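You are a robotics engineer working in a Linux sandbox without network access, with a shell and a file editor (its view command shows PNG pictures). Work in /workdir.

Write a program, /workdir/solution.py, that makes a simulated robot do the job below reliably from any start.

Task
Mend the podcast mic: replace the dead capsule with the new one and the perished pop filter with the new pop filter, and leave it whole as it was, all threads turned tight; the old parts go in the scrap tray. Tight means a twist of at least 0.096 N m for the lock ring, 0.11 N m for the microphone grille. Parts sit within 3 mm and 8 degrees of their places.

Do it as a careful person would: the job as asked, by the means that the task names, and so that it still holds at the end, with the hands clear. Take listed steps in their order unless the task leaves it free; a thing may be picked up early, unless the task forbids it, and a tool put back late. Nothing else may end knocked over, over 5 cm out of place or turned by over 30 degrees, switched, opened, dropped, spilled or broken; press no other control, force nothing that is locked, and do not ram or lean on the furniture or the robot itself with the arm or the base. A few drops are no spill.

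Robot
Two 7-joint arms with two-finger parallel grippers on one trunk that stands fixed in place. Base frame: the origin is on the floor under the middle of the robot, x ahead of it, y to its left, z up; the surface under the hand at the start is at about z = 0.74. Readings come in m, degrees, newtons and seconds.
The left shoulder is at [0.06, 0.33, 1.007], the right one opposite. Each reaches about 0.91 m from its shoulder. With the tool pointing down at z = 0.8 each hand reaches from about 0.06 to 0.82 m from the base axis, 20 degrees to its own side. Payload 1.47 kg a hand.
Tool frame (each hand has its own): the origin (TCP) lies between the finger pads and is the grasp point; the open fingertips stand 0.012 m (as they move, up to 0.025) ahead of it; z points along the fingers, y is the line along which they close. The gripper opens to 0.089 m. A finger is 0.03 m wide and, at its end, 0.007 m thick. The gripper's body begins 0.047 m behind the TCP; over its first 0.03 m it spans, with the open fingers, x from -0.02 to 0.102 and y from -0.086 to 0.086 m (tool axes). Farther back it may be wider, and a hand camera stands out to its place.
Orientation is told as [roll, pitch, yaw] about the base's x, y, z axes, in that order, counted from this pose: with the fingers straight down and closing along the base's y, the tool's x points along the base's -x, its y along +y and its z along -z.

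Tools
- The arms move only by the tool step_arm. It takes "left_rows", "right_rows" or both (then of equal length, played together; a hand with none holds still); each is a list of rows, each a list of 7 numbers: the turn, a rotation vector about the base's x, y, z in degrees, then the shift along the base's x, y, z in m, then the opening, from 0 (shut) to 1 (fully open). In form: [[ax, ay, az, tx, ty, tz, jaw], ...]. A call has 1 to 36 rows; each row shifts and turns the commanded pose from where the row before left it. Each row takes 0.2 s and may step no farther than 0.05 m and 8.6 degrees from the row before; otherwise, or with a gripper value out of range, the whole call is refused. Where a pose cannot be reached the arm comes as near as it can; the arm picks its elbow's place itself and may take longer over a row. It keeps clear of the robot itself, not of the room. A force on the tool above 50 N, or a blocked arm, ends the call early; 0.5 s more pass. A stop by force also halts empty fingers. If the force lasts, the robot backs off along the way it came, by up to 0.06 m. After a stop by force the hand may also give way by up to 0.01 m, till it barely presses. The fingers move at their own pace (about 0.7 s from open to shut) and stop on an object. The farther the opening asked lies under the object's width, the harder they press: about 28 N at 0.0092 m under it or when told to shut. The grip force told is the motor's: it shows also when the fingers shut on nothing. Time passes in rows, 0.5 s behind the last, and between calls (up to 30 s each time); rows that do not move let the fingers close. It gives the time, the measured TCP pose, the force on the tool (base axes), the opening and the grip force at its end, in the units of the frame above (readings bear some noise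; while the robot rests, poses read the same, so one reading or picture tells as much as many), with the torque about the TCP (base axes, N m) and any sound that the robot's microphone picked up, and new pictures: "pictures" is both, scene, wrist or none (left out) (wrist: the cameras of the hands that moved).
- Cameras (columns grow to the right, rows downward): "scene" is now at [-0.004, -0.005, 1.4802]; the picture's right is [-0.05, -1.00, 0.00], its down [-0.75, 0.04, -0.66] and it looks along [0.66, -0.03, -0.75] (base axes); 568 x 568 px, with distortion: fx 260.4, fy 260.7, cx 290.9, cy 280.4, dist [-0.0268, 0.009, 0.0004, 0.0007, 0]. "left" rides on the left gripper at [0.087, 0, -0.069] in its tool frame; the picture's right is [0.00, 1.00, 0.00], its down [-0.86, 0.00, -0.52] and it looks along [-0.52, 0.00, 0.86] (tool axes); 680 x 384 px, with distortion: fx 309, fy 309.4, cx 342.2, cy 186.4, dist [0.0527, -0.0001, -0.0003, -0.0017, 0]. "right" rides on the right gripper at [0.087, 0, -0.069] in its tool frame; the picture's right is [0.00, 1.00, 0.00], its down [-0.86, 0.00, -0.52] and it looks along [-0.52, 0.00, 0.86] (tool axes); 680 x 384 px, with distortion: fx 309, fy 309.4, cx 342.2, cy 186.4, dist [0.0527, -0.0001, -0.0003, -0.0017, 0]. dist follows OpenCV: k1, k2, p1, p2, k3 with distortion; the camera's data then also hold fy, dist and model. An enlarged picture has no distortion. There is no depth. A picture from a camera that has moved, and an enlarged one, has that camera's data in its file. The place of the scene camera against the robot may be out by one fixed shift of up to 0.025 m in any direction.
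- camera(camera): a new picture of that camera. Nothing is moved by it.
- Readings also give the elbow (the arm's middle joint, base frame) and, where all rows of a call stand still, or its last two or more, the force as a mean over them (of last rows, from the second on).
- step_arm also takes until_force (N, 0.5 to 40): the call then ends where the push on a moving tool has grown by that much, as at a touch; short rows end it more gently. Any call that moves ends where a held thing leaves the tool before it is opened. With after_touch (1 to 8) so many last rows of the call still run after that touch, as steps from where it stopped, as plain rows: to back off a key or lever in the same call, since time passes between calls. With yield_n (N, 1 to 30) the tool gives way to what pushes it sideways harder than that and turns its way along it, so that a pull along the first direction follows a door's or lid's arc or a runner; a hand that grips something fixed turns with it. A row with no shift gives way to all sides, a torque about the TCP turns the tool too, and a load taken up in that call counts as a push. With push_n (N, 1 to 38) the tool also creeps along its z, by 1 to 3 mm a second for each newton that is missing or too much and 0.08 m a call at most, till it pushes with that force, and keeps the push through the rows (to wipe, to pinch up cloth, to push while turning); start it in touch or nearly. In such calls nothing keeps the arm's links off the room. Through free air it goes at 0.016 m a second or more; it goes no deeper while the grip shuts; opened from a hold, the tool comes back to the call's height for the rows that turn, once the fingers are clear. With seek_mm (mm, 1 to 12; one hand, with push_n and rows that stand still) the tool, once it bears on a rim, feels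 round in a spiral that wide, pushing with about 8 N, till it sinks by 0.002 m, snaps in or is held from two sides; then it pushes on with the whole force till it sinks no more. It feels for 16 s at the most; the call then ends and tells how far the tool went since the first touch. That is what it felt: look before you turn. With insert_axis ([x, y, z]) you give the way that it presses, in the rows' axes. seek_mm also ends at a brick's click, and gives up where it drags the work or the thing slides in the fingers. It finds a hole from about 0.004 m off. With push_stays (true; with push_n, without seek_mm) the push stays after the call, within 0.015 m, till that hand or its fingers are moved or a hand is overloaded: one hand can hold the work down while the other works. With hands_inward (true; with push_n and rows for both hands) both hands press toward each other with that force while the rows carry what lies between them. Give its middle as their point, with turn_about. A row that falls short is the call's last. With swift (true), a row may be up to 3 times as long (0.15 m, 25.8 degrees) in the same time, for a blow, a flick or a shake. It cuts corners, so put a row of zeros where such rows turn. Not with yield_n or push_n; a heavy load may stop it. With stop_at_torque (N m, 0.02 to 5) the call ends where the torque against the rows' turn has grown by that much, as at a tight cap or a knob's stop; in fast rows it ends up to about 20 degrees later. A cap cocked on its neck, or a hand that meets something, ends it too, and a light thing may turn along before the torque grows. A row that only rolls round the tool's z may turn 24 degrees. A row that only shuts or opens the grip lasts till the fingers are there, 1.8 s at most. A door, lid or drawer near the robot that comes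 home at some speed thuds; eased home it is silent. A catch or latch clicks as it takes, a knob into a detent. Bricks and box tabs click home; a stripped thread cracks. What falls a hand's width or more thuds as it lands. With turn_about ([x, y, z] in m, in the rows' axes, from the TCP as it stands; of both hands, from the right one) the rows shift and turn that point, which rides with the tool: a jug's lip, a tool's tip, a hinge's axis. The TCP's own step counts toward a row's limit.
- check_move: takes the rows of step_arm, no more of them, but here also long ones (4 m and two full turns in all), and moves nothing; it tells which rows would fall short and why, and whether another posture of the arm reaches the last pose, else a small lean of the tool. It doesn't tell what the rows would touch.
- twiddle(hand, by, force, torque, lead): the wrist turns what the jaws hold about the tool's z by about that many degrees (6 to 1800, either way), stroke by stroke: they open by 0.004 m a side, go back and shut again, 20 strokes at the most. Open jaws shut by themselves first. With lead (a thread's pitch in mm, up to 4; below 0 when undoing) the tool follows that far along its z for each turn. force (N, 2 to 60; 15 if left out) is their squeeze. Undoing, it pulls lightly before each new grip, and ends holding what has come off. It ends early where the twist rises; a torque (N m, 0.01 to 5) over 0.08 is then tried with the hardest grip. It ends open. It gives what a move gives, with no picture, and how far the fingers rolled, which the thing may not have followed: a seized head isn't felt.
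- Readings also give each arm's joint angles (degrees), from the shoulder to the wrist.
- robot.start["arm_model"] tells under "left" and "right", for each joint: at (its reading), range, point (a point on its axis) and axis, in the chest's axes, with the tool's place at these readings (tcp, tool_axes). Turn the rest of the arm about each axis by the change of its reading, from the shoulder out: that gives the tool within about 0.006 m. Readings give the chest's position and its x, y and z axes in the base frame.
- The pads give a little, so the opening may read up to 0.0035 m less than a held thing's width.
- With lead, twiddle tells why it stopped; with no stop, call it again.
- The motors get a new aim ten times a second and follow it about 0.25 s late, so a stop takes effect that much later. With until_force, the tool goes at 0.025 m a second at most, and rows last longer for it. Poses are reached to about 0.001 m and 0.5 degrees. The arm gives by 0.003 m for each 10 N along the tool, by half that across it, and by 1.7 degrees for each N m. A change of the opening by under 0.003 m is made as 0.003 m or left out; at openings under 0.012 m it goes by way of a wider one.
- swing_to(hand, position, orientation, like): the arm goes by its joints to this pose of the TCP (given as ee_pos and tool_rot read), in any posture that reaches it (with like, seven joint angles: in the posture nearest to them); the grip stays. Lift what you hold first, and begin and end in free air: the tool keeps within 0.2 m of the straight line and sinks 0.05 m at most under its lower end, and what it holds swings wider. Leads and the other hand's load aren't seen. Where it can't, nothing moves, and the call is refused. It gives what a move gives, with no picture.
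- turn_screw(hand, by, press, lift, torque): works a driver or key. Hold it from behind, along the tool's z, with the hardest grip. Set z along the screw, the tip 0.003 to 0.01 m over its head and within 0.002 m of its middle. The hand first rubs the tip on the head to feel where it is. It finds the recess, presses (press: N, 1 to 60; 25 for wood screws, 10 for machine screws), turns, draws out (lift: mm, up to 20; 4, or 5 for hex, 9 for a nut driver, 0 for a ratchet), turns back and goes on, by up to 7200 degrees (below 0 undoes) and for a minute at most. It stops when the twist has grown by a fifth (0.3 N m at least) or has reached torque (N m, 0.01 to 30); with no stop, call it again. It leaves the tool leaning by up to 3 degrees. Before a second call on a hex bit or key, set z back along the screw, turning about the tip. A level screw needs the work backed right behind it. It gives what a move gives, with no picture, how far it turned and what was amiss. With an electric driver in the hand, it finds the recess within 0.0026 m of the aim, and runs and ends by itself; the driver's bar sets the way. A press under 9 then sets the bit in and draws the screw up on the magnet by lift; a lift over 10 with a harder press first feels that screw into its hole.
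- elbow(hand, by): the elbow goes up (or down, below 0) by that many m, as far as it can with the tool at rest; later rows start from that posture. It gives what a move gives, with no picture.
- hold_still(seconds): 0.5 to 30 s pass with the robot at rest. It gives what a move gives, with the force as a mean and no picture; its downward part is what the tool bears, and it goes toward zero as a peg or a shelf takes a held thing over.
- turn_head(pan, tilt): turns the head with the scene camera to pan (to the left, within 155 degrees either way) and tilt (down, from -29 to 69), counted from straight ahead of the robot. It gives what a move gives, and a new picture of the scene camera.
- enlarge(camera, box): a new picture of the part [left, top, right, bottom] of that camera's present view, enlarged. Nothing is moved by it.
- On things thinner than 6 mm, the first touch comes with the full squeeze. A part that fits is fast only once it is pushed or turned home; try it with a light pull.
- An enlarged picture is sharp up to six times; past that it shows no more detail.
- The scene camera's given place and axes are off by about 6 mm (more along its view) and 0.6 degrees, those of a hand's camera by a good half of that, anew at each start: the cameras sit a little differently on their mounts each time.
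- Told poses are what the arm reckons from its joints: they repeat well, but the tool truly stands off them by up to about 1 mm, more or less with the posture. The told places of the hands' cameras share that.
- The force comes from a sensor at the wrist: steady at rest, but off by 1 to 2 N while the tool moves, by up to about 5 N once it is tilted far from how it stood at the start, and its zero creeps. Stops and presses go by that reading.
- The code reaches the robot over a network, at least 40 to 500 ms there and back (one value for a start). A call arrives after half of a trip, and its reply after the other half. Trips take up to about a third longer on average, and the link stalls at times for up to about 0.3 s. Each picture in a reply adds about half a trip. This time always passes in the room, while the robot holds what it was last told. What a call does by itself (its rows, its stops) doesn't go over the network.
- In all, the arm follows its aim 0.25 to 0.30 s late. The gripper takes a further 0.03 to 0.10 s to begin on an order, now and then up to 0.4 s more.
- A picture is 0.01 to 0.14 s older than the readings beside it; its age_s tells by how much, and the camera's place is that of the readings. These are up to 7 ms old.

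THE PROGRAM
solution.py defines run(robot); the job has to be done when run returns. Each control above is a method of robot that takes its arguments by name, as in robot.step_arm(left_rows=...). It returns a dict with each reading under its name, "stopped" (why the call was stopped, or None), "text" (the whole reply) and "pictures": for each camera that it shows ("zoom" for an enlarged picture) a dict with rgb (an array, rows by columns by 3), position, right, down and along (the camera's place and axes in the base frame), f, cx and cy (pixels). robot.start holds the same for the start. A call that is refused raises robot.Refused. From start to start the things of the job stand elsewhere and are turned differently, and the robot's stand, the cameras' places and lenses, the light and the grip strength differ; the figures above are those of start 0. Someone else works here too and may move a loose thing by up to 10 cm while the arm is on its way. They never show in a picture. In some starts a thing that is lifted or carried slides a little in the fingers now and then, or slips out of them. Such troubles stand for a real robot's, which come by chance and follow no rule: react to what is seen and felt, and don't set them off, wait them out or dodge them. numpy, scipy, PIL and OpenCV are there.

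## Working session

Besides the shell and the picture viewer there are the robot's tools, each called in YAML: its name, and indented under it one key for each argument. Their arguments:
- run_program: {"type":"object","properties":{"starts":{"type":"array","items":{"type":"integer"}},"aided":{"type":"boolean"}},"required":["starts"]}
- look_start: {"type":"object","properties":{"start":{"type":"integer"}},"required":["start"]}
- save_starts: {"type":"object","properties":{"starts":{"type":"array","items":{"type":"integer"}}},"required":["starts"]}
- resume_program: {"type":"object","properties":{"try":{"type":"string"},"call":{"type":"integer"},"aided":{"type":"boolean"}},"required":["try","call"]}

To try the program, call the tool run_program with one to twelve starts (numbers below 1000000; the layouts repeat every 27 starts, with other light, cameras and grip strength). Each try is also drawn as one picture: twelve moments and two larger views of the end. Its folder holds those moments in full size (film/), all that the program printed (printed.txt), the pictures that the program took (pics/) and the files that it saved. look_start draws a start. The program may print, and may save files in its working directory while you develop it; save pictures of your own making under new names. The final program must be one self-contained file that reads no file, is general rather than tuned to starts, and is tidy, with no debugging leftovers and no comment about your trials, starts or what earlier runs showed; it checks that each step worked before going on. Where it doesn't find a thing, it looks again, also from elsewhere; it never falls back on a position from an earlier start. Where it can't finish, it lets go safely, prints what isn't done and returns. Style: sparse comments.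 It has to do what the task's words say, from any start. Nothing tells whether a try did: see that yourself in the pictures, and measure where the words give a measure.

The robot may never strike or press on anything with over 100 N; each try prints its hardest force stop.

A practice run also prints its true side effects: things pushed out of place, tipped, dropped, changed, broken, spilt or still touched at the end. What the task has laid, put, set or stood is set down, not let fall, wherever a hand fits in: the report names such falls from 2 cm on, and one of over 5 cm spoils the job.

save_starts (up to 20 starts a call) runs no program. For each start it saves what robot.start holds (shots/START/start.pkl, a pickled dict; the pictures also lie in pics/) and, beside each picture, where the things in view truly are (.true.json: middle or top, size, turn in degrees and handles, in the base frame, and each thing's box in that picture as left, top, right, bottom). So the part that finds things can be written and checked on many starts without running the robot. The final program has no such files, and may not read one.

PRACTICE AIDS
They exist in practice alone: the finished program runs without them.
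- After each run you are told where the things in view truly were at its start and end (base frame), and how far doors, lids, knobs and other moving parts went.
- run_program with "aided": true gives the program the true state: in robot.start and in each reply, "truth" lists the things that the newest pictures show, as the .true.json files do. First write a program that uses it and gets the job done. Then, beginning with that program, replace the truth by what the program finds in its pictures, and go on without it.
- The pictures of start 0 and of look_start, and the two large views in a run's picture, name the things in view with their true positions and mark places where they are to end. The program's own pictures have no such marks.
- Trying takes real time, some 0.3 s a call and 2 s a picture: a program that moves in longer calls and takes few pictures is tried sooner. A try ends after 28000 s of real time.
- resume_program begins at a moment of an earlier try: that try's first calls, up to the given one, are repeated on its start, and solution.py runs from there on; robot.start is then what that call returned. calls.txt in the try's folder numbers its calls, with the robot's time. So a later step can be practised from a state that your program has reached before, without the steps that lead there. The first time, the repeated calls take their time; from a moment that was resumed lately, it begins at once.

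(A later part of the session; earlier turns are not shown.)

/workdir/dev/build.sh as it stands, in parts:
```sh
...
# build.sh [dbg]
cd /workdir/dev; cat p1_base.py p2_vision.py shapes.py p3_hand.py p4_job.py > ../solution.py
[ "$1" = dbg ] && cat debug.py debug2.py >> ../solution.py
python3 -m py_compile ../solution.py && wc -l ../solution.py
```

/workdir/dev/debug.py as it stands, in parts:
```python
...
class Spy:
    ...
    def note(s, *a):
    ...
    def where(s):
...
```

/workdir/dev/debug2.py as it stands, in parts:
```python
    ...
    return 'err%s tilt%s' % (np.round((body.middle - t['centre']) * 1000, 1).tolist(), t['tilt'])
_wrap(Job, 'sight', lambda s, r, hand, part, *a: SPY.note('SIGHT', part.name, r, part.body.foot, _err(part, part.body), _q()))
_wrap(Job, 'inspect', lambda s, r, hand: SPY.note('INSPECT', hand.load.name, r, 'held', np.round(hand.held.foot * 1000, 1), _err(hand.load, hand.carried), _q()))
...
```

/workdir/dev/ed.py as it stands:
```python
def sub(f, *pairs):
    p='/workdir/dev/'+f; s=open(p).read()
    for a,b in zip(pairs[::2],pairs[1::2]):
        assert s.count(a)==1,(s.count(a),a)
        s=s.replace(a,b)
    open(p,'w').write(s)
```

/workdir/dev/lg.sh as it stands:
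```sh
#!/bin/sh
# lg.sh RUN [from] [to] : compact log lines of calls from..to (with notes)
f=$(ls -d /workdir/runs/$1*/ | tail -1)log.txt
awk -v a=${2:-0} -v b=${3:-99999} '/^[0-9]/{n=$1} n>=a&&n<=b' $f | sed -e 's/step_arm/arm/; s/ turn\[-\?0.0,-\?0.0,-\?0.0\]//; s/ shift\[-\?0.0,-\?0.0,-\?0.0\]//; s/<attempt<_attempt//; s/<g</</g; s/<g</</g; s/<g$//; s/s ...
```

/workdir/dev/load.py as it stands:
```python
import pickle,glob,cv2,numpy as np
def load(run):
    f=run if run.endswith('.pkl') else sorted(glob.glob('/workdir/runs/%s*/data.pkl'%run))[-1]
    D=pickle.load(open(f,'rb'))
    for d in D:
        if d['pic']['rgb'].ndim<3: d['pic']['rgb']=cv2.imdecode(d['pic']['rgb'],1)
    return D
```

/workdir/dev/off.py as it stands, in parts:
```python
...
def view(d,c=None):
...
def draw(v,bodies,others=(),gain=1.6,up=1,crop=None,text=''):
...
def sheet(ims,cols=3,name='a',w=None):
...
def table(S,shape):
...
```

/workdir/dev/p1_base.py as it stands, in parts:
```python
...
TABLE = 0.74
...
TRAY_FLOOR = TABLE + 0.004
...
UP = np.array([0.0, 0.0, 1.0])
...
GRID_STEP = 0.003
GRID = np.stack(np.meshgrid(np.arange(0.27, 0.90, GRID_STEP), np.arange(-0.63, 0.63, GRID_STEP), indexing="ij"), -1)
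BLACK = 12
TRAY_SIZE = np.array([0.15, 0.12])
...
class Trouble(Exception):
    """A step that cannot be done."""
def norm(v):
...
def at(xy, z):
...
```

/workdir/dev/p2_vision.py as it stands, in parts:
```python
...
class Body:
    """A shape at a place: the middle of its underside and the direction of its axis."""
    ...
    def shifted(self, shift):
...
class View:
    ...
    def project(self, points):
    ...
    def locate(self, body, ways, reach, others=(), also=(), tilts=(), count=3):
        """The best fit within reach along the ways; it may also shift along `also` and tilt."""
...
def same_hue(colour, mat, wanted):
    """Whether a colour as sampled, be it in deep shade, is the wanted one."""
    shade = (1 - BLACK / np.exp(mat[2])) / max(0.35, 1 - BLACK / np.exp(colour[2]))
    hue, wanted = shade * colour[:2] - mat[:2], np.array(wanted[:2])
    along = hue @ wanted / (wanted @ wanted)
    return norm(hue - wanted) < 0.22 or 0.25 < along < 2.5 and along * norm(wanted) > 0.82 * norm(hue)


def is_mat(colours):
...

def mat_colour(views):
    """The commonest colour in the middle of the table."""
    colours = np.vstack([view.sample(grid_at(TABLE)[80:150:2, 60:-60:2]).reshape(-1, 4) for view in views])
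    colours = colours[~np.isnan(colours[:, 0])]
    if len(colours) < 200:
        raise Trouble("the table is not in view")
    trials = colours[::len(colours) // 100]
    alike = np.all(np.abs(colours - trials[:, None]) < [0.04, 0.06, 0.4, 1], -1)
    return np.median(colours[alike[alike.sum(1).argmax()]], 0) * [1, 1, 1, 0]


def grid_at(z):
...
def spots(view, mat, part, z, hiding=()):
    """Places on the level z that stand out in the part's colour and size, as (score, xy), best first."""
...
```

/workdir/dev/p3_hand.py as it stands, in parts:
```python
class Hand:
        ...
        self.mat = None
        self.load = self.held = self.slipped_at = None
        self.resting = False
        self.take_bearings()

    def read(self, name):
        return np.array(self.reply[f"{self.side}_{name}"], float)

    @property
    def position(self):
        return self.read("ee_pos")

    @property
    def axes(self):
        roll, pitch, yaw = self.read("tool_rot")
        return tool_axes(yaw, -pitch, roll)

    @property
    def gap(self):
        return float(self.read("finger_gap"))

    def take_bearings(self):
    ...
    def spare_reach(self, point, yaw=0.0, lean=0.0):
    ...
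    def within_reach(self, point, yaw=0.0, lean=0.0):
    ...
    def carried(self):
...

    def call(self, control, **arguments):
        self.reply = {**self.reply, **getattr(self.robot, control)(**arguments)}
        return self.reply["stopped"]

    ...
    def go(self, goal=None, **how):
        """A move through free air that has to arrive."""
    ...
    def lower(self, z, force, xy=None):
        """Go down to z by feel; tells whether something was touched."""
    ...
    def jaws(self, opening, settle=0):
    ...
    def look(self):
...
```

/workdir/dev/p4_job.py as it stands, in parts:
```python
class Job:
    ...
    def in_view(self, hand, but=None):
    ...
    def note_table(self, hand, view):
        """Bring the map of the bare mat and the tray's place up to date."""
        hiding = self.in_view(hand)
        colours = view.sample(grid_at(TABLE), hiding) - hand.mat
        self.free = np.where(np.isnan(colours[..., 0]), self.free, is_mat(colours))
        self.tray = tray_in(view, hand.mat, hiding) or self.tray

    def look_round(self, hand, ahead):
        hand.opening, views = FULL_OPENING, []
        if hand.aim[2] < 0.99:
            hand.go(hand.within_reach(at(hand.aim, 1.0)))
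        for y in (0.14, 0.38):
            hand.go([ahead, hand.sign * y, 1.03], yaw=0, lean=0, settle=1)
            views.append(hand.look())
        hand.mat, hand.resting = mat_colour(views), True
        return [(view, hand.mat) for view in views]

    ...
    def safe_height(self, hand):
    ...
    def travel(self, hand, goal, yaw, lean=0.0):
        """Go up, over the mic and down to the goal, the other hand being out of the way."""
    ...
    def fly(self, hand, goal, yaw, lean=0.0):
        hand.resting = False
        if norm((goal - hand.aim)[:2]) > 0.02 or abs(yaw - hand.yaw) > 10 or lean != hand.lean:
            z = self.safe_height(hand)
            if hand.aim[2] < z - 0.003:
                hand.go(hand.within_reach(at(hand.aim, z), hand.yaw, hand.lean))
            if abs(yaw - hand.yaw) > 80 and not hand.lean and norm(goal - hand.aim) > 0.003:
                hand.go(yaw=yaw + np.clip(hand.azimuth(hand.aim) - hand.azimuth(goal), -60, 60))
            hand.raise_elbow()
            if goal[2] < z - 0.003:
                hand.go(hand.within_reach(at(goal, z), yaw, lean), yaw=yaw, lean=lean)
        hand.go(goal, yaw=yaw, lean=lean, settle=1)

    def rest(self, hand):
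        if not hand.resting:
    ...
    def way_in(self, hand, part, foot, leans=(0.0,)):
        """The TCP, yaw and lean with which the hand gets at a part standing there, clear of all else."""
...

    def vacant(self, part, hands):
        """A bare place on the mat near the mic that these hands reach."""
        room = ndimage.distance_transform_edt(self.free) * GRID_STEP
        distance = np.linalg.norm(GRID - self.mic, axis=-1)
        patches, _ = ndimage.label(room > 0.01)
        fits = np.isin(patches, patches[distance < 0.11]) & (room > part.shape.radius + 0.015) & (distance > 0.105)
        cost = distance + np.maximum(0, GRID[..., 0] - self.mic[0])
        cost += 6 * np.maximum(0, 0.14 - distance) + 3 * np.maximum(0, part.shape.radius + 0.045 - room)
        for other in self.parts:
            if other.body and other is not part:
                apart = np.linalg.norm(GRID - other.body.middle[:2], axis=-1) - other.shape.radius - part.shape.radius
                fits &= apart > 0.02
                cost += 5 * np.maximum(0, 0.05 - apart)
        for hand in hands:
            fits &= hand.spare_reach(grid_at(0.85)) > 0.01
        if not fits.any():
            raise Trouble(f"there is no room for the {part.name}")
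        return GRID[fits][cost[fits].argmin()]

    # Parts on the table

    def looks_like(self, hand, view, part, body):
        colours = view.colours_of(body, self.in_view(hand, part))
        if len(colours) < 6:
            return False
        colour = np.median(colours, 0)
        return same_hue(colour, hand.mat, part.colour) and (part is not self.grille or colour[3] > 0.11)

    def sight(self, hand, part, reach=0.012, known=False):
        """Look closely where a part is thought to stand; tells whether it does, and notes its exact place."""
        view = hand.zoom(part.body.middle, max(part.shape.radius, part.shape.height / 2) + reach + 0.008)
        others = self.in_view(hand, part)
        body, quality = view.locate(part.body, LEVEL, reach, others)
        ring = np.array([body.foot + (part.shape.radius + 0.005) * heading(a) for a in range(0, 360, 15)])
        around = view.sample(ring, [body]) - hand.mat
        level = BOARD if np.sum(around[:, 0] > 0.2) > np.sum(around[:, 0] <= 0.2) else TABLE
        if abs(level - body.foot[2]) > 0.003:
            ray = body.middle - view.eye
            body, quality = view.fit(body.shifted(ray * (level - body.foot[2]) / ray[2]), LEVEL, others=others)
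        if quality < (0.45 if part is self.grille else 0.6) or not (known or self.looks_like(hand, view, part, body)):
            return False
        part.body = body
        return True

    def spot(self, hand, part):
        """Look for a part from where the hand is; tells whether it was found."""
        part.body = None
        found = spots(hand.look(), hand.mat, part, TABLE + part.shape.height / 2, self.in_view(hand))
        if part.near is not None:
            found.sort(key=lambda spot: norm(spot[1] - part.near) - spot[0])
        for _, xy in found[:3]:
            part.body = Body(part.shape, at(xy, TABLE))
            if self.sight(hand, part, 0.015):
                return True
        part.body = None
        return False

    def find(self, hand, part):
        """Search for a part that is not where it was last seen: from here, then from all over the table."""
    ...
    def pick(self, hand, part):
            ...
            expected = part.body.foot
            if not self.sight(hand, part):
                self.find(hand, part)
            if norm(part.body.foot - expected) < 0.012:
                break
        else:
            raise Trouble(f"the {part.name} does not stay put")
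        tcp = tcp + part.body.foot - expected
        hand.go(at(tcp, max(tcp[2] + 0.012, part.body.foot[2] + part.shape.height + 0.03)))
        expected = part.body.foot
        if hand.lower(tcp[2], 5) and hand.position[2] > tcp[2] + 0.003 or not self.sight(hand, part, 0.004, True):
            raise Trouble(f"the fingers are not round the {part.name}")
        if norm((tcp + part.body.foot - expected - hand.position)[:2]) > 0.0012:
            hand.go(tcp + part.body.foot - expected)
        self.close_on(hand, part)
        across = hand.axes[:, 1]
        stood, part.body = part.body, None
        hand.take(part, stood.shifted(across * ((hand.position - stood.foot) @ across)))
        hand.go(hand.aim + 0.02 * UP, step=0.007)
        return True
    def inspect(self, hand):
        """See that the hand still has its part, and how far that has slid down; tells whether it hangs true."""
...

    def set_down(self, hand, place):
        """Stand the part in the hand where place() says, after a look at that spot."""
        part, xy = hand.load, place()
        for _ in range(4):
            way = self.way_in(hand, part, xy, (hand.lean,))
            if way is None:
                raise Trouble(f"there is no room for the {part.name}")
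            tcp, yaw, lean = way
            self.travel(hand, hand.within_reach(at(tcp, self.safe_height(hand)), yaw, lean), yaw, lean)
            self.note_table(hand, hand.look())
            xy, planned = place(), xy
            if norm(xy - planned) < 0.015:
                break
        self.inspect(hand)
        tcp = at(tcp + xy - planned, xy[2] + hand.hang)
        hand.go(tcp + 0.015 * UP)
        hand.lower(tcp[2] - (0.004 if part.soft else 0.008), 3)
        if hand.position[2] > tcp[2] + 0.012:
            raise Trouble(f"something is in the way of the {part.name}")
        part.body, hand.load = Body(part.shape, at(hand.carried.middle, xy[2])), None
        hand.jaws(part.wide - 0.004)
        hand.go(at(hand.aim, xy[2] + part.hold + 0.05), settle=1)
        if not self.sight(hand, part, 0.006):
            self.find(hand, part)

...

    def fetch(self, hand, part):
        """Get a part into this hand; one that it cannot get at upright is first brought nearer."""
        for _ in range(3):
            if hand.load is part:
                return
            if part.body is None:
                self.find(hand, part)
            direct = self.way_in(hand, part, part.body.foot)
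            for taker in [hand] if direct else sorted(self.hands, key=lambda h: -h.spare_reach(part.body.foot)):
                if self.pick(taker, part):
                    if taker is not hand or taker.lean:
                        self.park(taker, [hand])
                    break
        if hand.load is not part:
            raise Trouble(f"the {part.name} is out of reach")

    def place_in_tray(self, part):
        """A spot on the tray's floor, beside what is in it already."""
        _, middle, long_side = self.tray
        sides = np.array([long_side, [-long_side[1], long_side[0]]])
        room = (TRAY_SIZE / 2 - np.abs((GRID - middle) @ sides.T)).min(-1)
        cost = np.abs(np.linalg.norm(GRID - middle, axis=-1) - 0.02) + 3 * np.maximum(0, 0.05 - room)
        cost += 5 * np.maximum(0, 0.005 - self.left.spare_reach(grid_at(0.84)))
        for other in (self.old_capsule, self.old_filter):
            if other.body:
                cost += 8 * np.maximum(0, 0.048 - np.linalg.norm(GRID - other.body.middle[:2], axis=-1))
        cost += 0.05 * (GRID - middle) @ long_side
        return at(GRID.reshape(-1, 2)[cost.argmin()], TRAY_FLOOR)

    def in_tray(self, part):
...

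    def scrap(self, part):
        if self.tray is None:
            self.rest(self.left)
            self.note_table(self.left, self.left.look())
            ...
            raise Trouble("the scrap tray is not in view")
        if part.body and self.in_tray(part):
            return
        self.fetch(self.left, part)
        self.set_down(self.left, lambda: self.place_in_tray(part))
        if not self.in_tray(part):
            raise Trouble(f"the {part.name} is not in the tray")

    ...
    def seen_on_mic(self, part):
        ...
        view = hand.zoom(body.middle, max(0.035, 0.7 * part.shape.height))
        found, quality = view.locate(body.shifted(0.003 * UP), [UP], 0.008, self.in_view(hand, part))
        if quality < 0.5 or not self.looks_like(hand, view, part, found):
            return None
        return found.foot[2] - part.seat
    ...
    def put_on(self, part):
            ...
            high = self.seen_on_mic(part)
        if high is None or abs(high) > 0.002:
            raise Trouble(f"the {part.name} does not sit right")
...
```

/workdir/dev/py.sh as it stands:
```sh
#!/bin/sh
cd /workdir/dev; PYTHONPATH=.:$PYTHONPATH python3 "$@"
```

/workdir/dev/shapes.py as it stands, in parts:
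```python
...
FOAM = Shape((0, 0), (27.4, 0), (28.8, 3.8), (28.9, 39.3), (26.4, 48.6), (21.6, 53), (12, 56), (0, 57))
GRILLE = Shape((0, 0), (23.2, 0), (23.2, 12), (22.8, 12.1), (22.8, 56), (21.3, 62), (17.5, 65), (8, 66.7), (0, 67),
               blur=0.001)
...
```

```bash
cd /workdir; grep -n 'STEP put_on' runs/048_start6/log.txt;  grep '^# SIGHT new' runs/048_start6/log.txt | cut -c1-220; W=250 dev/lg.sh 048_start6 178 215 | grep -v 'enlarge\|camera'; for s in 0 3 4 5 6; do echo == $s; grep '^# SIGHT.*False\|^# INSPECT.*False' runs/048_start$s/log.txt | cut -c1-200; done
```

```text
222:# ==== STEP put_on new capsule t 333.1 call 179
# SIGHT new capsule True [0.8198, -0.5644, 0.746] err[64.8, -540.4, 5.9] tilt0 q0.47 d[-9.5, 0.3, 0.0] t0.0 | q0.63 d[-11.6, 11.2, 0.0] t0.0 | col[0.46, -0.68, -0.36, 0.08] n135 True
# SIGHT new capsule True [0.8292, -0.5529, 0.746] err[74.2, -528.9, 5.9] tilt0 q0.83 d[9.5, 11.4, 0.0] t0.0 | col[0.93, -0.56, -1.11, 0.17] n120 True
# SIGHT new capsule True [0.8207, -0.5651, 0.746] err[65.7, -541.1, 5.9] tilt0 q0.79 d[-8.6, -12.1, 0.0] t0.0 | col[0.88, -0.59, -0.96, 0.18] n116 True
# SIGHT new capsule True [0.8255, -0.553, 0.746] err[70.5, -529.0, 5.9] tilt0 q0.80 d[4.9, 12.1, 0.0] t0.0 | col[0.96, -0.54, -1.13, 0.16] n118 True
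# SIGHT new capsule False [0.8255, -0.553, 0.746] err[70.5, -529.0, 5.9] tilt0 q0.78 d[2.4, 2.1, 0.0] t0.0 | col[0.97, -0.49, -1.25, 0.16] n120 False
# SIGHT new capsule True [0.88, -0.5721, 0.746] err[125.0, -548.1, 5.9] tilt0 q0.78 d[-7.9, 9.7, 0.0] t0.0 | col[0.77, -0.67, -0.88, 0.15] n131 True
# SIGHT dead capsule True [0.6873, 0.3785, 0.744] err[-0.7, 0.5, -0.1] tilt0 q0.90 d[0.2, -0.3, 0.0] t0.0 | col[0.18, -0.0, -1.04, 0.02] n114 True
# ==== STEP scrap dead capsule t 333.1 call 179
# ==== STEP scrap perished pop filter t 333.1 call 179
# ==== STEP put_on new capsule t 333.1 call 179
179 335.9 arm L n3 turn[-0.0,-0.1,0.0] shift[0.0,0.0,48.4] jaw0.0396 -> p[0.6866,0.378,0.8871] r[0.0,-0.1,29.8] F[0.4,-0.1,0.3] M[0.01,0.06,0.0] gap0.0399 g0.0 j[14,38,-26,81,17,65,-164] @move<go<fly<rest<travel<pick
180 339.4 arm L n12 turn[-0.0,0.0,-14.8] shift[-287.0,2.0,142.8] jaw0.0396 -> p[0.4,0.3798,1.0303] r[-0.3,0.0,15.2] F[0.1,-0.1,0.1] M[0.02,0.02,0.0] gap0.0399 g0.2 j[22,-30,-25,131,-12,76,-162] @move<go<fly<rest<travel<pick
181 344.7 arm R n15 turn[-9.5,-17.4,-27.1] shift[407.1,-177.4,-142.8] jaw0.0436 -> p[0.8079,-0.5564,0.8891] r[0.1,-20.2,-42.3] F[0.2,-0.6,0.2] M[0.09,0.04,0.01] gap0.0433 g0.0 j[-3,64,-30,42,20,60,-158] @move<go<fly<travel<pick<fetch
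182 347.2 arm R n4 turn[0.0,0.2,-0.0] shift[7.0,-3.1,-47.7] jaw0.0436 -> p[0.8146,-0.5607,0.84] r[0.0,-19.8,-42.3] F[0.0,-0.3,0.4] M[0.06,0.03,0.01] gap0.0433 g0.1 j[-5,70,-28,38,20,58,-157] @move<go<fly<travel<pick<fetch
# SIGHT new capsule True [0.8292, -0.5529, 0.746] err[74.2, -528.9, 5.9] tilt0 q0.83 d[9.5, 11.4, 0.0] t0.0 | col[0.93, -0.56, -1.11, 0.17] n120 True
184 350.2 arm R n3 turn[-0.1,-0.1,0.0] shift[-7.7,2.3,46.7] jaw0.0436 -> p[0.8064,-0.5572,0.8859] r[0.0,-19.8,-42.3] F[0.3,-0.1,0.0] M[0.03,0.03,0.0] gap0.0433 g0.1 j[-4,64,-29,42,19,60,-158] @move<go<fly<travel<pick<fetch
185 352.0 arm R n4 turn[-0.1,-0.1,21.0] shift[12.5,8.0,1.1] jaw0.0436 -> p[0.8199,-0.5487,0.8906] r[0.0,-20.4,-21.0] F[0.0,0.1,0.6] M[0.02,0.03,-0.01] gap0.0433 g0.0 j[-14,62,-5,42,3,56,-175] @move<go<fly<travel<pick<fetch
186 353.7 arm R n4 turn[0.1,0.3,0.0] shift[3.2,-1.6,-48.8] jaw0.0436 -> p[0.8225,-0.5514,0.8383] r[-0.3,-19.9,-21.2] F[0.3,-0.1,0.5] M[0.03,0.08,0.0] gap0.0433 g0.1 j[-14,66,-5,42,3,52,-175] @move<go<fly<travel<pick<fetch
# SIGHT new capsule True [0.8207, -0.5651, 0.746] err[65.7, -541.1, 5.9] tilt0 q0.79 d[-8.6, -12.1, 0.0] t0.0 | col[0.88, -0.59, -0.96, 0.18] n116 True
188 357.1 arm R n3 turn[0.2,-0.2,-0.0] shift[-3.8,1.1,48.4] jaw0.0436 -> p[0.8175,-0.5508,0.8869] r[0.1,-19.9,-21.3] F[0.0,-0.5,0.2] M[0.09,0.03,0.03] gap0.0433 g0.1 j[-14,62,-4,42,2,56,-175] @move<go<fly<travel<pick<fetch
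189 359.0 arm R n4 turn[-0.1,-0.0,-21.0] shift[-9.8,-7.5,0.3] jaw0.0436 -> p[0.8088,-0.5581,0.888] r[0.3,-20.2,-42.3] F[0.0,-0.3,0.3] M[0.06,0.02,0.01] gap0.0433 g0.1 j[-10,62,-11,42,1,59,-152] @move<go<fly<travel<pick<fetch
190 360.7 arm R n4 turn[-0.0,0.1,-0.0] shift[7.3,-2.4,-46.6] jaw0.0436 -> p[0.8154,-0.5609,0.8403] r[-0.2,-19.8,-42.1] F[0.0,-0.4,0.0] M[0.06,0.01,0.01] gap0.0433 g0.1 j[-11,69,-11,36,1,58,-152] @move<go<fly<travel<pick<fetch
# SIGHT new capsule True [0.8255, -0.553, 0.746] err[70.5, -529.0, 5.9] tilt0 q0.80 d[4.9, 12.1, 0.0] t0.0 | col[0.96, -0.54, -1.13, 0.16] n118 True
192 363.9 arm R n3 turn[0.0,-0.1,0.0] shift[-7.7,2.3,46.5] jaw0.0436 -> p[0.8083,-0.5585,0.8877] r[-0.2,-19.9,-42.1] F[0.2,-0.5,0.2] M[0.08,0.05,0.01] gap0.0433 g0.0 j[-11,63,-11,40,0,60,-152] @move<go<fly<travel<pick<fetch
193 365.6 arm R n4 turn[0.0,-0.0,20.9] shift[11.2,7.8,-0.1] jaw0.0436 -> p[0.8189,-0.5507,0.8869] r[-0.2,-20.0,-21.1] F[0.0,-0.4,0.0] M[0.05,0.03,0.03] gap0.0433 g0.0 j[-14,62,-3,41,1,57,-175] @move<go<fly<travel<pick<fetch
194 367.4 arm R n4 shift[0.1,0.0,-46.2] jaw0.0436 -> p[0.8196,-0.5501,0.8418] r[-0.2,-20.1,-21.2] F[-0.1,-0.5,0.0] M[0.07,0.0,0.03] gap0.0433 g0.1 j[-14,64,-3,46,0,51,-174] @move<go<fly<travel<pick<fetch
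# SIGHT new capsule False [0.8255, -0.553, 0.746] err[70.5, -529.0, 5.9] tilt0 q0.78 d[2.4, 2.1, 0.0] t0.0 | col[0.97, -0.49, -1.25, 0.16] n120 False
# SIGHT new capsule True [0.88, -0.5721, 0.746] err[125.0, -548.1, 5.9] tilt0 q0.78 d[-7.9, 9.7, 0.0] t0.0 | col[0.77, -0.67, -0.88, 0.15] n131 True
198 372.6 arm R n1 jaw0.0553 -> p[0.8195,-0.5502,0.8416] r[-0.2,-20.1,-21.2] F[-0.1,-0.3,0.1] M[0.05,-0.01,0.02] gap0.0551 g0.0 j[-14,64,-3,46,0,51,-174] @jaws<recover<_attempt2
199 374.6 arm R n5 turn[0.2,0.0,0.1] shift[-3.8,1.1,45.5] jaw0.0553 -> p[0.8158,-0.5493,0.8863] r[0.3,-19.8,-21.4] F[0.0,-0.2,0.1] M[0.04,0.01,0.02] gap0.0551 g0.0 j[-15,61,-2,44,0,56,-174] @move<recover<_attempt2
200 375.9 arm R n1 jaw0.0671 -> p[0.8158,-0.5492,0.886] r[0.2,-19.8,-21.3] F[-0.1,-0.4,0.2] M[0.05,0.0,0.02] gap0.0673 g0.0 j[-15,61,-2,44,0,56,-174] @jaws<recover<_attempt2
201 377.3 arm R n2 turn[-0.3,-0.1,-0.1] shift[0.0,0.0,1.0] jaw0.0671 -> p[0.8157,-0.5491,0.8873] r[-0.2,-20.1,-21.2] F[-0.1,-0.5,0.0] M[0.07,0.0,0.02] gap0.0673 g0.0 j[-15,60,-2,45,0,55,-174] @move<recover<_attempt2
202 378.6 arm R n1 jaw0.0793 -> p[0.8157,-0.5491,0.8878] r[-0.2,-20.1,-21.2] F[-0.2,-0.4,0.0] M[0.05,-0.01,0.02] gap0.079 g0.1 j[-15,60,-2,45,0,55,-174] @jaws<recover<_attempt2
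203 380.0 arm R n2 turn[0.2,0.0,0.1] jaw0.0793 -> p[0.8157,-0.5491,0.8877] r[-0.2,-20.0,-21.2] F[-0.1,-0.3,0.1] M[0.05,0.0,0.01] gap0.079 g0.1 j[-15,60,-2,45,0,55,-174] @move<recover<_attempt2
204 381.3 arm R n1 jaw0.0890 -> p[0.8156,-0.5491,0.8877] r[-0.2,-20.0,-21.2] F[0.1,-0.4,0.2] M[0.06,0.03,0.01] gap0.0889 g0.1 j[-15,60,-2,45,0,55,-174] @jaws<recover<_attempt2
205 382.7 arm R n2 turn[0.2,-0.1,0.1] shift[0.0,0.0,-0.4] jaw0.0890 -> p[0.8157,-0.5492,0.8877] r[0.3,-19.8,-21.3] F[0.0,-0.4,0.2] M[0.05,0.02,0.02] gap0.0889 g0.1 j[-15,61,-2,44,0,56,-174] @move<recover<_attempt2
206 383.8 arm R n1 jaw0.0890 -> p[0.8156,-0.5492,0.8878] r[0.2,-19.8,-21.3] F[0.0,-0.3,0.1] M[0.03,0.02,0.02] gap0.0889 g0.1 j[-15,61,-2,44,0,56,-174] @jaws<recover<_attempt2
207 385.2 arm R n2 turn[-0.3,-0.1,-0.1] shift[0.0,0.0,-0.4] jaw0.0890 -> p[0.8156,-0.5491,0.8869] r[-0.2,-20.1,-21.2] F[-0.2,-0.2,0.2] M[0.04,0.0,0.01] gap0.0889 g0.1 j[-15,60,-2,45,0,55,-174] @move<recover<_attempt2
208 386.4 arm R n1 jaw0.0890 -> p[0.8156,-0.549,0.8867] r[-0.2,-20.1,-21.2] F[-0.1,-0.2,0.2] M[0.04,0.0,0.01] gap0.0889 g0.0 j[-15,60,-2,45,0,55,-174] @jaws<recover<_attempt2
209 387.7 arm R n2 turn[0.2,0.0,0.1] shift[0.0,0.0,0.4] jaw0.0890 -> p[0.8156,-0.549,0.8867] r[-0.2,-20.1,-21.2] F[0.0,-0.3,0.1] M[0.05,0.01,0.01] gap0.0889 g0.0 j[-15,60,-2,45,0,55,-174] @move<recover<_attempt2
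210 391.7 arm R n15 turn[6.2,19.0,6.2] shift[-415.6,169.1,142.7] jaw0.0890 -> p[0.3999,-0.3803,1.0297] r[0.3,-0.3,-15.3] F[0.1,-0.1,0.1] M[0.03,0.03,0.0] gap0.0889 g0.0 j[-11,-27,2,132,1,74,-174] @move<go<fly<rest
== 0
== 3
# SIGHT foam windshield False [0.4649, 0.0359, 0.74] err[76.9, 17.9, 0.5] tilt0 q0.27 d[7.4, -0.8, 0.0] t0.0
== 4
== 5
# SIGHT new capsule False [0.81, -0.186, 0.74] err[312.0, 150.0, -6.1] tilt0 q0.38 d[4.4, -3.1, 0.0] t0.0 | q0.51 d[15.0, -43.8, 0.0] t0.0 | q0.50 d[-2.7, -5.0, 0.0] t0.0 | q0.40 d[-8.0, -0.3, 0.0] t0
== 6
# SIGHT new capsule False [0.8255, -0.553, 0.746] err[70.5, -529.0, 5.9] tilt0 q0.78 d[2.4, 2.1, 0.0] t0.0 | col[0.97, -0.49, -1.25, 0.16] n120 False
```

```bash
cd /workdir/dev; cat > /tmp/a.py <<'E'
from off import *
D=load('048_start6'); ims=[]
for i,d in enumerate(D):
    if d['call']>178 and 'pos' in d and len(ims)<6: ims.append(draw(view(d),[],text='%d %s'%(d['call'],d['tag'])))
D=load('048_start5')
for d in [d for d in D if 'seen_on_mic' in d['tag']][-4:-1]:
    v=view(d); ims.append(draw(v,[Body(FOAM,np.array([.4935,.044,.846]))],text='%d %s'%(d['call'],d['tag'])))
sheet(ims,3,w=600)
E
./py.sh /tmp/a.py
```

```text
(no output)
```

View /workdir/pics/a.png

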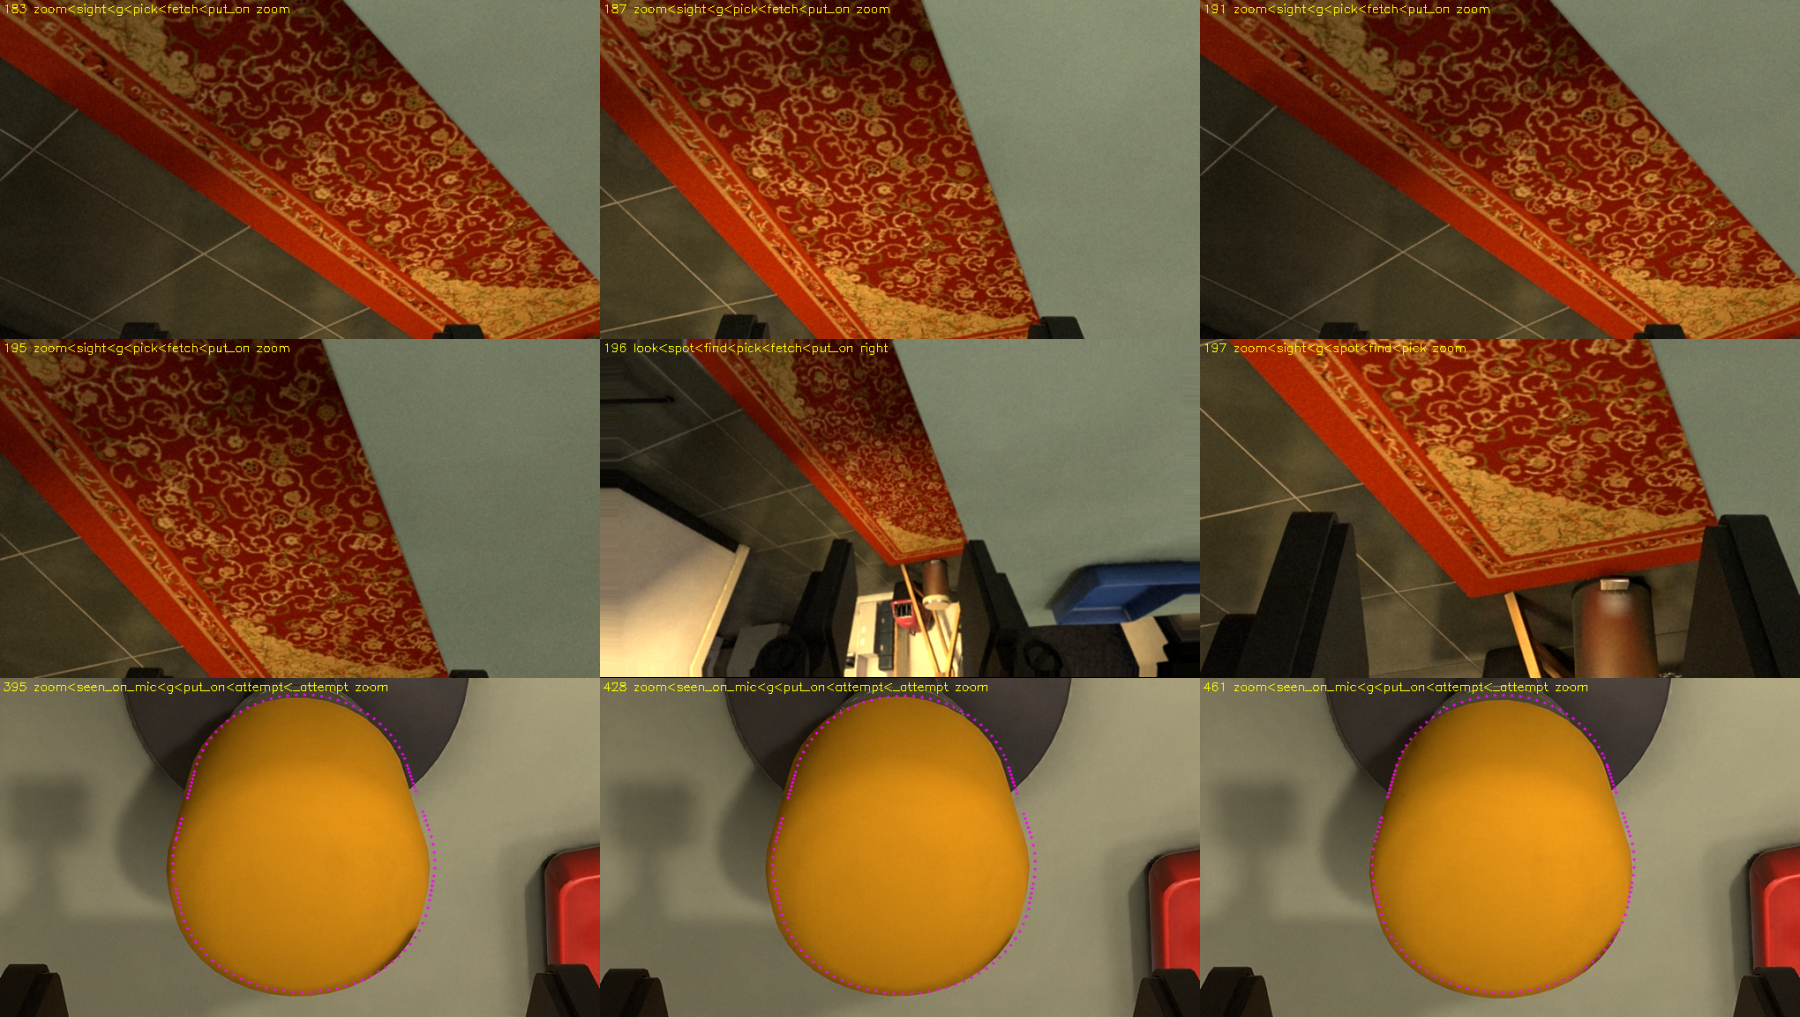

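```bash
cd /workdir/dev; cat > /tmp/a.py <<'E'
from off import *
D=load('048_start2'); ims=[]
for i,d in enumerate(D):
    if d['call'] in (276,278,280,282) :
        v=view(d); im=draw(v,[],text='%d %s'%(d['call'],d['tag']),gain=1.5)
        c=v.colours-d['mat']; m=is_mat(c); im2=im.copy(); im2[~m]=(im2[~m]*0.5+[100,0,100]).astype(np.uint8); ims+=[im,im2]
        p=v.project(at(d['pos'],TABLE)).astype(int); print(d['mat'],c[p[1],p[0]], c[p[1]-40,p[0]])
sheet(ims,2)
E
./py.sh /tmp/a.py
```

```text
[-0.05 -0.18  4.76  0.  ] [ 0.01 -0.01 -0.22  0.  ] [ 0.   -0.   -0.03  0.  ]
[-0.05 -0.18  4.76  0.  ] [ 0.01 -0.01 -0.28  0.  ] [ 0.01 -0.01 -0.22  0.  ]
[-0.05 -0.18  4.76  0.  ] [ 0.01 -0.01 -0.2   0.  ] [ 0.01 -0.   -0.14  0.  ]
[-0.05 -0.18  4.76  0.  ] [ 0.01 -0.01 -0.03  0.  ] [ 0.28 -0.28 -0.29  0.07]
```

View /workdir/pics/a.png

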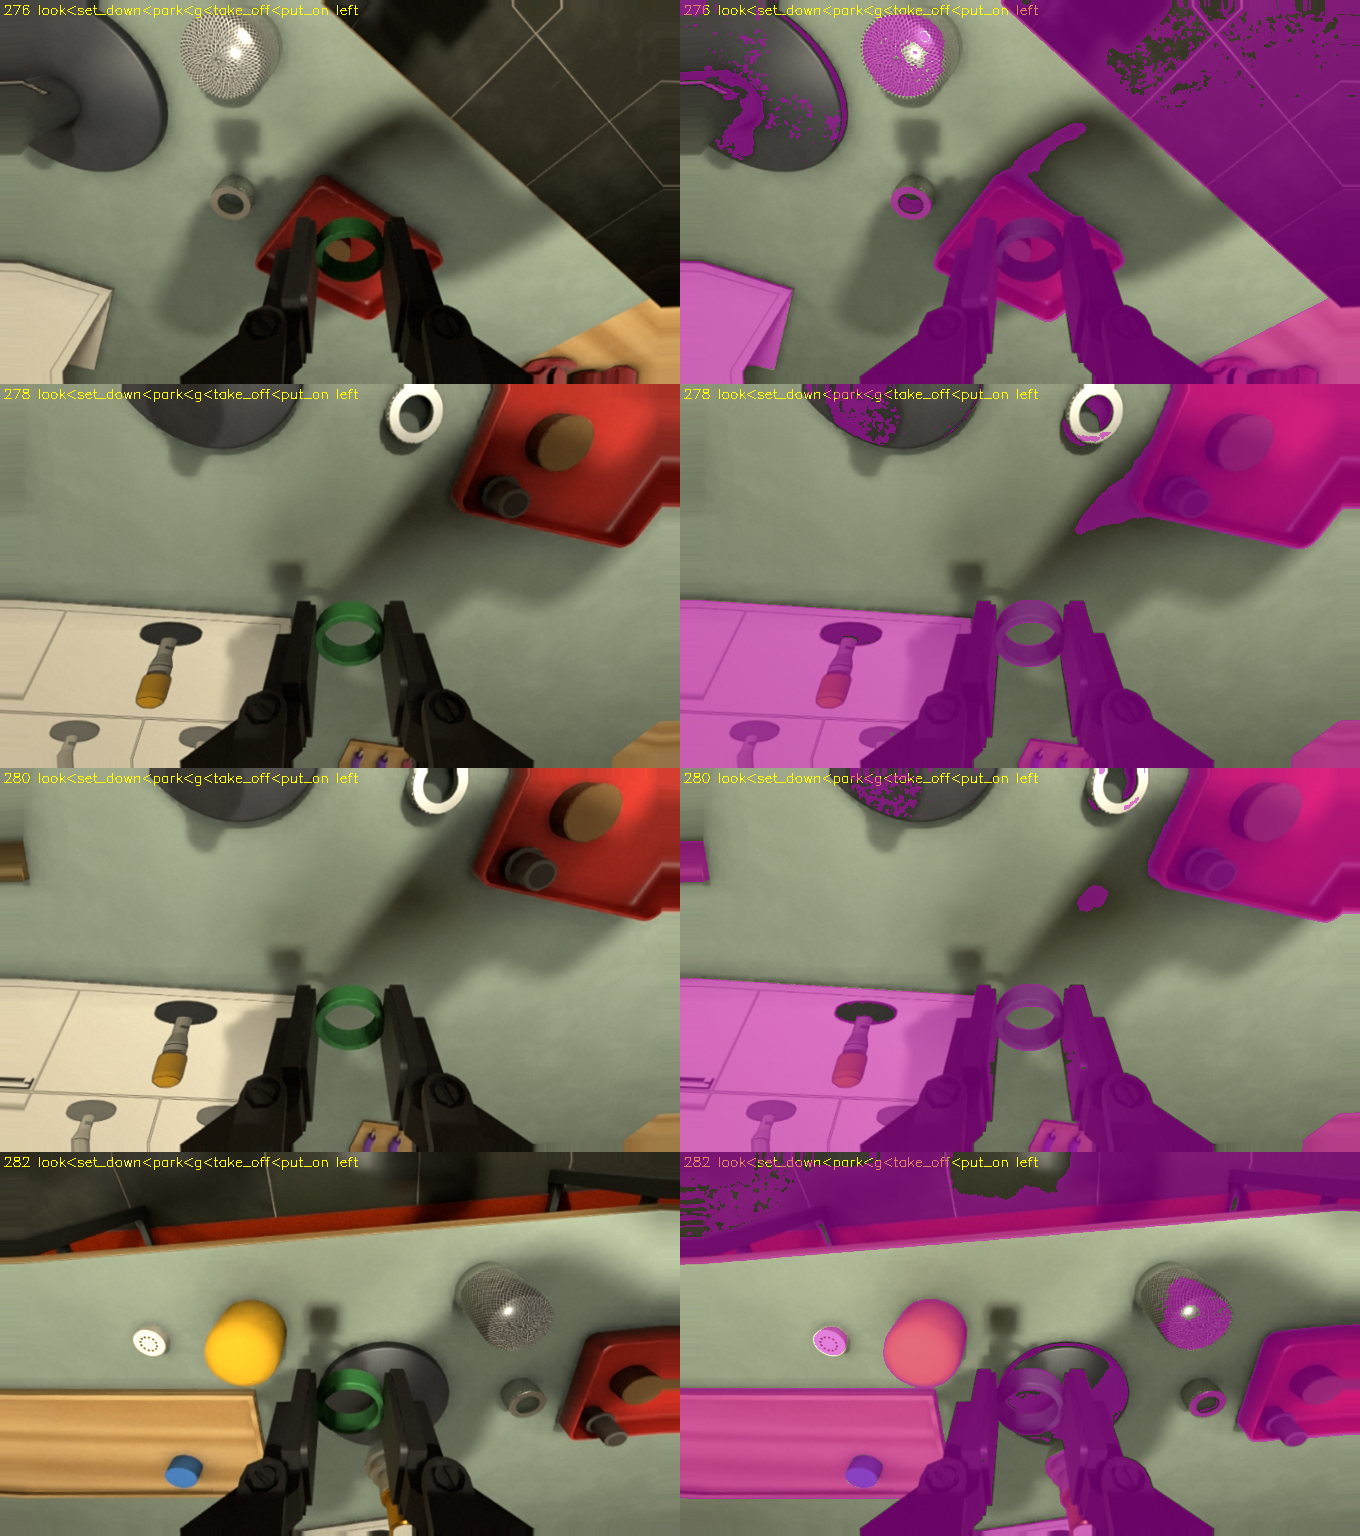

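```bash
cd /workdir/dev; cat > /tmp/e.py <<'E'
from ed import sub
import re
s=open('p4_job.py').read()
def between(a,b): return s[s.index(a):s.index(b)]
sub('p4_job.py',
'''        self.free = np.where(np.isnan(colours[..., 0]), self.free, is_mat(colours))
''','''        self.free = np.where(np.isnan(colours[..., 0]) | is_shade(colours), self.free, is_mat(colours))
''',
'''    def look_round(self, hand, ahead):''','''    def room(self):
        """How far the mat is bare round each place, leaving out what only looks like it elsewhere."""
        room = ndimage.distance_transform_edt(self.free) * GRID_STEP
        patches, _ = ndimage.label(room > 0.01)
        return room * (patches > 0) * np.isin(patches, patches[np.linalg.norm(GRID - self.mic, axis=-1) < 0.11])

    def on_table(self, xy):
        outline = cv2.convexHull(np.vstack([GRID[self.room() > 0], self.mic]).astype(np.float32))
        return cv2.pointPolygonTest(outline, (float(xy[0]), float(xy[1])), True) > -0.025

    def look_round(self, hand, ahead):''',
'''        hand.go(goal, yaw=yaw, lean=lean, settle=1)

''','''        if goal[2] < hand.low - 0.003:
            hand.go(hand.within_reach(at(goal, min(hand.low, hand.aim[2])), yaw, lean), yaw=yaw, lean=lean)
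            hand.go(goal, settle=1, until_force=6)
        else:
            hand.go(goal, yaw=yaw, lean=lean, settle=1)

''',
between('    def vacant(self','    # Parts on the table'),'''    def parking_costs(self, part, hands):
        """How poorly each place on the mat suits a part that these hands are to reach."""
        room, distance = self.room(), np.linalg.norm(GRID - self.mic, axis=-1)
        fits = (room > part.shape.radius + 0.015) & (distance > 0.105)
        cost = distance + np.maximum(0, GRID[..., 0] - self.mic[0])
        cost += 6 * np.maximum(0, 0.14 - distance) + 3 * np.maximum(0, part.shape.radius + 0.045 - room)
        for other in self.parts:
            if other.body and other is not part:
                apart = np.linalg.norm(GRID - other.body.middle[:2], axis=-1) - other.shape.radius - part.shape.radius
                fits &= apart > 0.02
                cost += 5 * np.maximum(0, 0.05 - apart)
        for hand in hands:
            fits &= hand.spare_reach(grid_at(0.85)) > 0.01
        return np.where(fits, cost, np.inf)

    def tray_costs(self):
        """How poorly each place suits as one in the tray, beside what is in it already."""
        _, middle, long_side = self.tray
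        room = self.inside_tray(GRID)
        cost = np.abs(np.linalg.norm(GRID - middle, axis=-1) - 0.02) + 0.05 * (GRID - middle) @ long_side
        cost += 3 * np.maximum(0, 0.05 - room) + 5 * np.maximum(0, 0.005 - self.left.spare_reach(grid_at(0.84)))
        for other in (self.old_capsule, self.old_filter):
            if other.body:
                cost += 8 * np.maximum(0, 0.048 - np.linalg.norm(GRID - other.body.middle[:2], axis=-1))
        return np.where(room > 0.025, cost, np.inf)

    def inside_tray(self, xy):
        """How far inside the tray's rim."""
        _, middle, long_side = self.tray
        sides = np.array([long_side, [-long_side[1], long_side[0]]])
        return (TRAY_SIZE / 2 - np.abs((xy - middle) @ sides.T)).min(-1)

''',
'''        return same_hue(colour, hand.mat, part.colour) and (part is not self.grille or colour[3] > 0.11)
''','''        return same_hue(colour, hand.mat, part.colour) and (part is self.grille) == (colour[3] > 0.11)
''',
'''    def sight(self, hand, part, reach=0.012, known=False):''','''    def sight(self, hand, part, reach=0.012, known=True):''',
'''        found = spots(hand.look(), hand.mat, part, TABLE + part.shape.height / 2, self.in_view(hand))
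''','''        view = hand.look()
        self.note_table(hand, view)
        found = spots(view, hand.mat, part, TABLE + part.shape.height / 2, self.in_view(hand))
        found = [spot for spot in found if self.on_table(spot[1])]
''','''self.sight(hand, part, 0.015):''','''self.sight(hand, part, 0.015, known=False):''',
'''        hand.go(at(tcp, max(tcp[2] + 0.012, part.body.foot[2] + part.shape.height + 0.03)))
        expected = part.body.foot
        if hand.lower(tcp[2], 5) and hand.position[2] > tcp[2] + 0.003 or not self.sight(hand, part, 0.004, True):
''','''        if norm(part.body.foot - expected) > 0.002:
            hand.go(at(tcp, hand.aim[2]))
        expected = part.body.foot
        if hand.lower(tcp[2], 5, tcp) and hand.position[2] > tcp[2] + 0.003 or not self.sight(hand, part, 0.004):
''',
between('    def set_down(self','    def fetch(self'),'''    def set_down(self, hand, costs, level):
        """Stand the part in the hand on the place of least cost, after a look at it."""
        part, cell = hand.load, None
        for _ in range(6):
            cost = costs().ravel()
            if cell is not None and cost[cell] < cost.min() + 0.04:
                break
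            cell = cost.argmin()
            way = self.way_in(hand, part, at(GRID.reshape(-1, 2)[cell], level), (hand.lean,))
            if way is None or np.isinf(cost[cell]):
                raise Trouble(f"there is no room for the {part.name}")
            tcp, yaw, lean = way
            self.travel(hand, hand.within_reach(at(tcp, self.safe_height(hand)), yaw, lean), yaw, lean)
            self.note_table(hand, hand.look())
        else:
            raise Trouble(f"no place stays free for the {part.name}")
        self.inspect(hand)
        hand.go(at(tcp, hand.low))
        z = level + hand.hang
        hand.lower(z - (0.004 if part.soft else 0.008), 3)
        if hand.position[2] > z + 0.012:
            raise Trouble(f"something is in the way of the {part.name}")
        part.body, hand.load = Body(part.shape, at(hand.carried.middle, level)), None
        hand.jaws(part.wide - 0.004)
        hand.go(at(hand.aim, level + part.hold + 0.05), settle=1)
        if not self.sight(hand, part, 0.006):
            self.find(hand, part)

    def park(self, hand, takers):
        part = hand.load
        self.set_down(hand, lambda: self.parking_costs(part, [hand, *takers]), TABLE)

''',
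between('    def place_in_tray(self','    def scrap(self'),'',
'''        if part.body and self.in_tray(part):
            return
        self.fetch(self.left, part)
        self.set_down(self.left, lambda: self.place_in_tray(part))
        if not self.in_tray(part):
''','''        if part.body and self.inside_tray(part.body.middle[:2]) > 0.012:
            return
        self.fetch(self.left, part)
        self.set_down(self.left, self.tray_costs, TRAY_FLOOR)
        if self.inside_tray(part.body.middle[:2]) < 0.012:
''',
'''        found, quality = view.locate(body.shifted(0.003 * UP), [UP], 0.008, self.in_view(hand, part))
        if quality < 0.5 or not self.looks_like(hand, view, part, found):
''','''        others, across = self.in_view(hand, part), hand.axes[:, 1]
        found, quality = view.locate(body.shifted(0.003 * UP), [UP], 0.008, others, also=[across])
        if quality < 0.5 or norm(found.foot[:2] - self.mic) > 0.003 or not self.looks_like(hand, view, part, found):
''','''abs(high) > 0.002:''','''abs(high) > 0.003:''',
)
sub('p2_vision.py','''    shade = (1 - BLACK / np.exp(mat[2])) / max(0.35, 1 - BLACK / np.exp(colour[2]))
    hue, wanted = shade * colour[:2] - mat[:2], np.array(wanted[:2])
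    along = hue @ wanted / (wanted @ wanted)
    return norm(hue - wanted) < 0.22 or 0.25 < along < 2.5 and along * norm(wanted) > 0.82 * norm(hue)
''','''    shade = (1 - BLACK / np.exp(mat[2])) / max(0.35, 1 - BLACK / np.exp(colour[2]))
    hue, wanted = shade * colour[:2] - mat[:2], np.array(wanted[:2])
    along = hue @ wanted / (wanted @ wanted)
    near = min(norm(hue - wanted), norm(colour[:2] - mat[:2] - wanted)) < 0.22
    return near or 0.25 < along < 2.5 and along * norm(wanted) > 0.82 * norm(hue)
''','''def mat_colour(views):''','''def is_shade(colours):
    return (np.abs(colours[..., 0]) < 0.2) & (np.abs(colours[..., 1]) < 0.2) & (colours[..., 2] < -0.7)


def mat_colour(views):''')
sub('p3_hand.py','''    def call(self, control''','''    @property
    def low(self):
        """The height of the TCP below which it might meet a part standing on the table."""
        return TABLE + GRILLE.height + 0.005 + self.hang

    def call(self, control''')
sub('debug2.py',"lambda s, r, hand, part, *a: SPY.note('SIGHT'","lambda s, r, hand, part, *a, **k: SPY.note('SIGHT'")
E
./py.sh /tmp/e.py && ./build.sh dbg; grep -n "in_tray\|vacant\|place_in_tray" p4_job.py; grep -h '^# \(SIGHT\|INSPECT\|ONMIC\)' ../runs/04[78]*/log.txt | grep -v grille | grep -o '^# [A-Z]* [a-z ]*\|col\[[^]]*\]' | awk '/^#/{n=$0} /^col/{gsub(/[][]/,""); g=$NF; if(g>m[n])m[n]=g} END{for(k in m) print k,m[k]}' | sort; grep -h 'grille' ../runs/04[78]*/log.txt | grep -o 'col\[[^]]*\]' | awk '{print $NF}' | sort | tr '\n' ' '
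```

```text
1343 ../solution.py
# INSPECT foam windshield  0.03
# INSPECT new pop filter  0.03
# INSPECT perished pop filter  0.05
# ONMIC damping ring  0.05
# ONMIC foam windshield  0.03
# ONMIC lock ring  0.09
# ONMIC new capsule  0.03
# ONMIC new pop filter  0.03
# ONMIC perished pop filter  0.04
# ONMIC resonator cap  0.07
# SIGHT damping ring  0.07
# SIGHT dead capsule  0.04
# SIGHT foam windshield  0.04
# SIGHT lock ring  0.42
# SIGHT new capsule  0.18
# SIGHT new pop filter  0.04
# SIGHT perished pop filter  0.02
# SIGHT resonator cap  0.06
0.12] 0.15] 0.17] 0.17] 0.17] 0.17] 0.18] 0.18] 0.19] 0.19] 0.19] 0.19] 0.19] 0.1] 0.1] 0.1] 0.21] 0.24] 0.24] 0.24] 0.24] 0.25] 0.25] 0.26] 0.29] 0.2] 0.32] 
```

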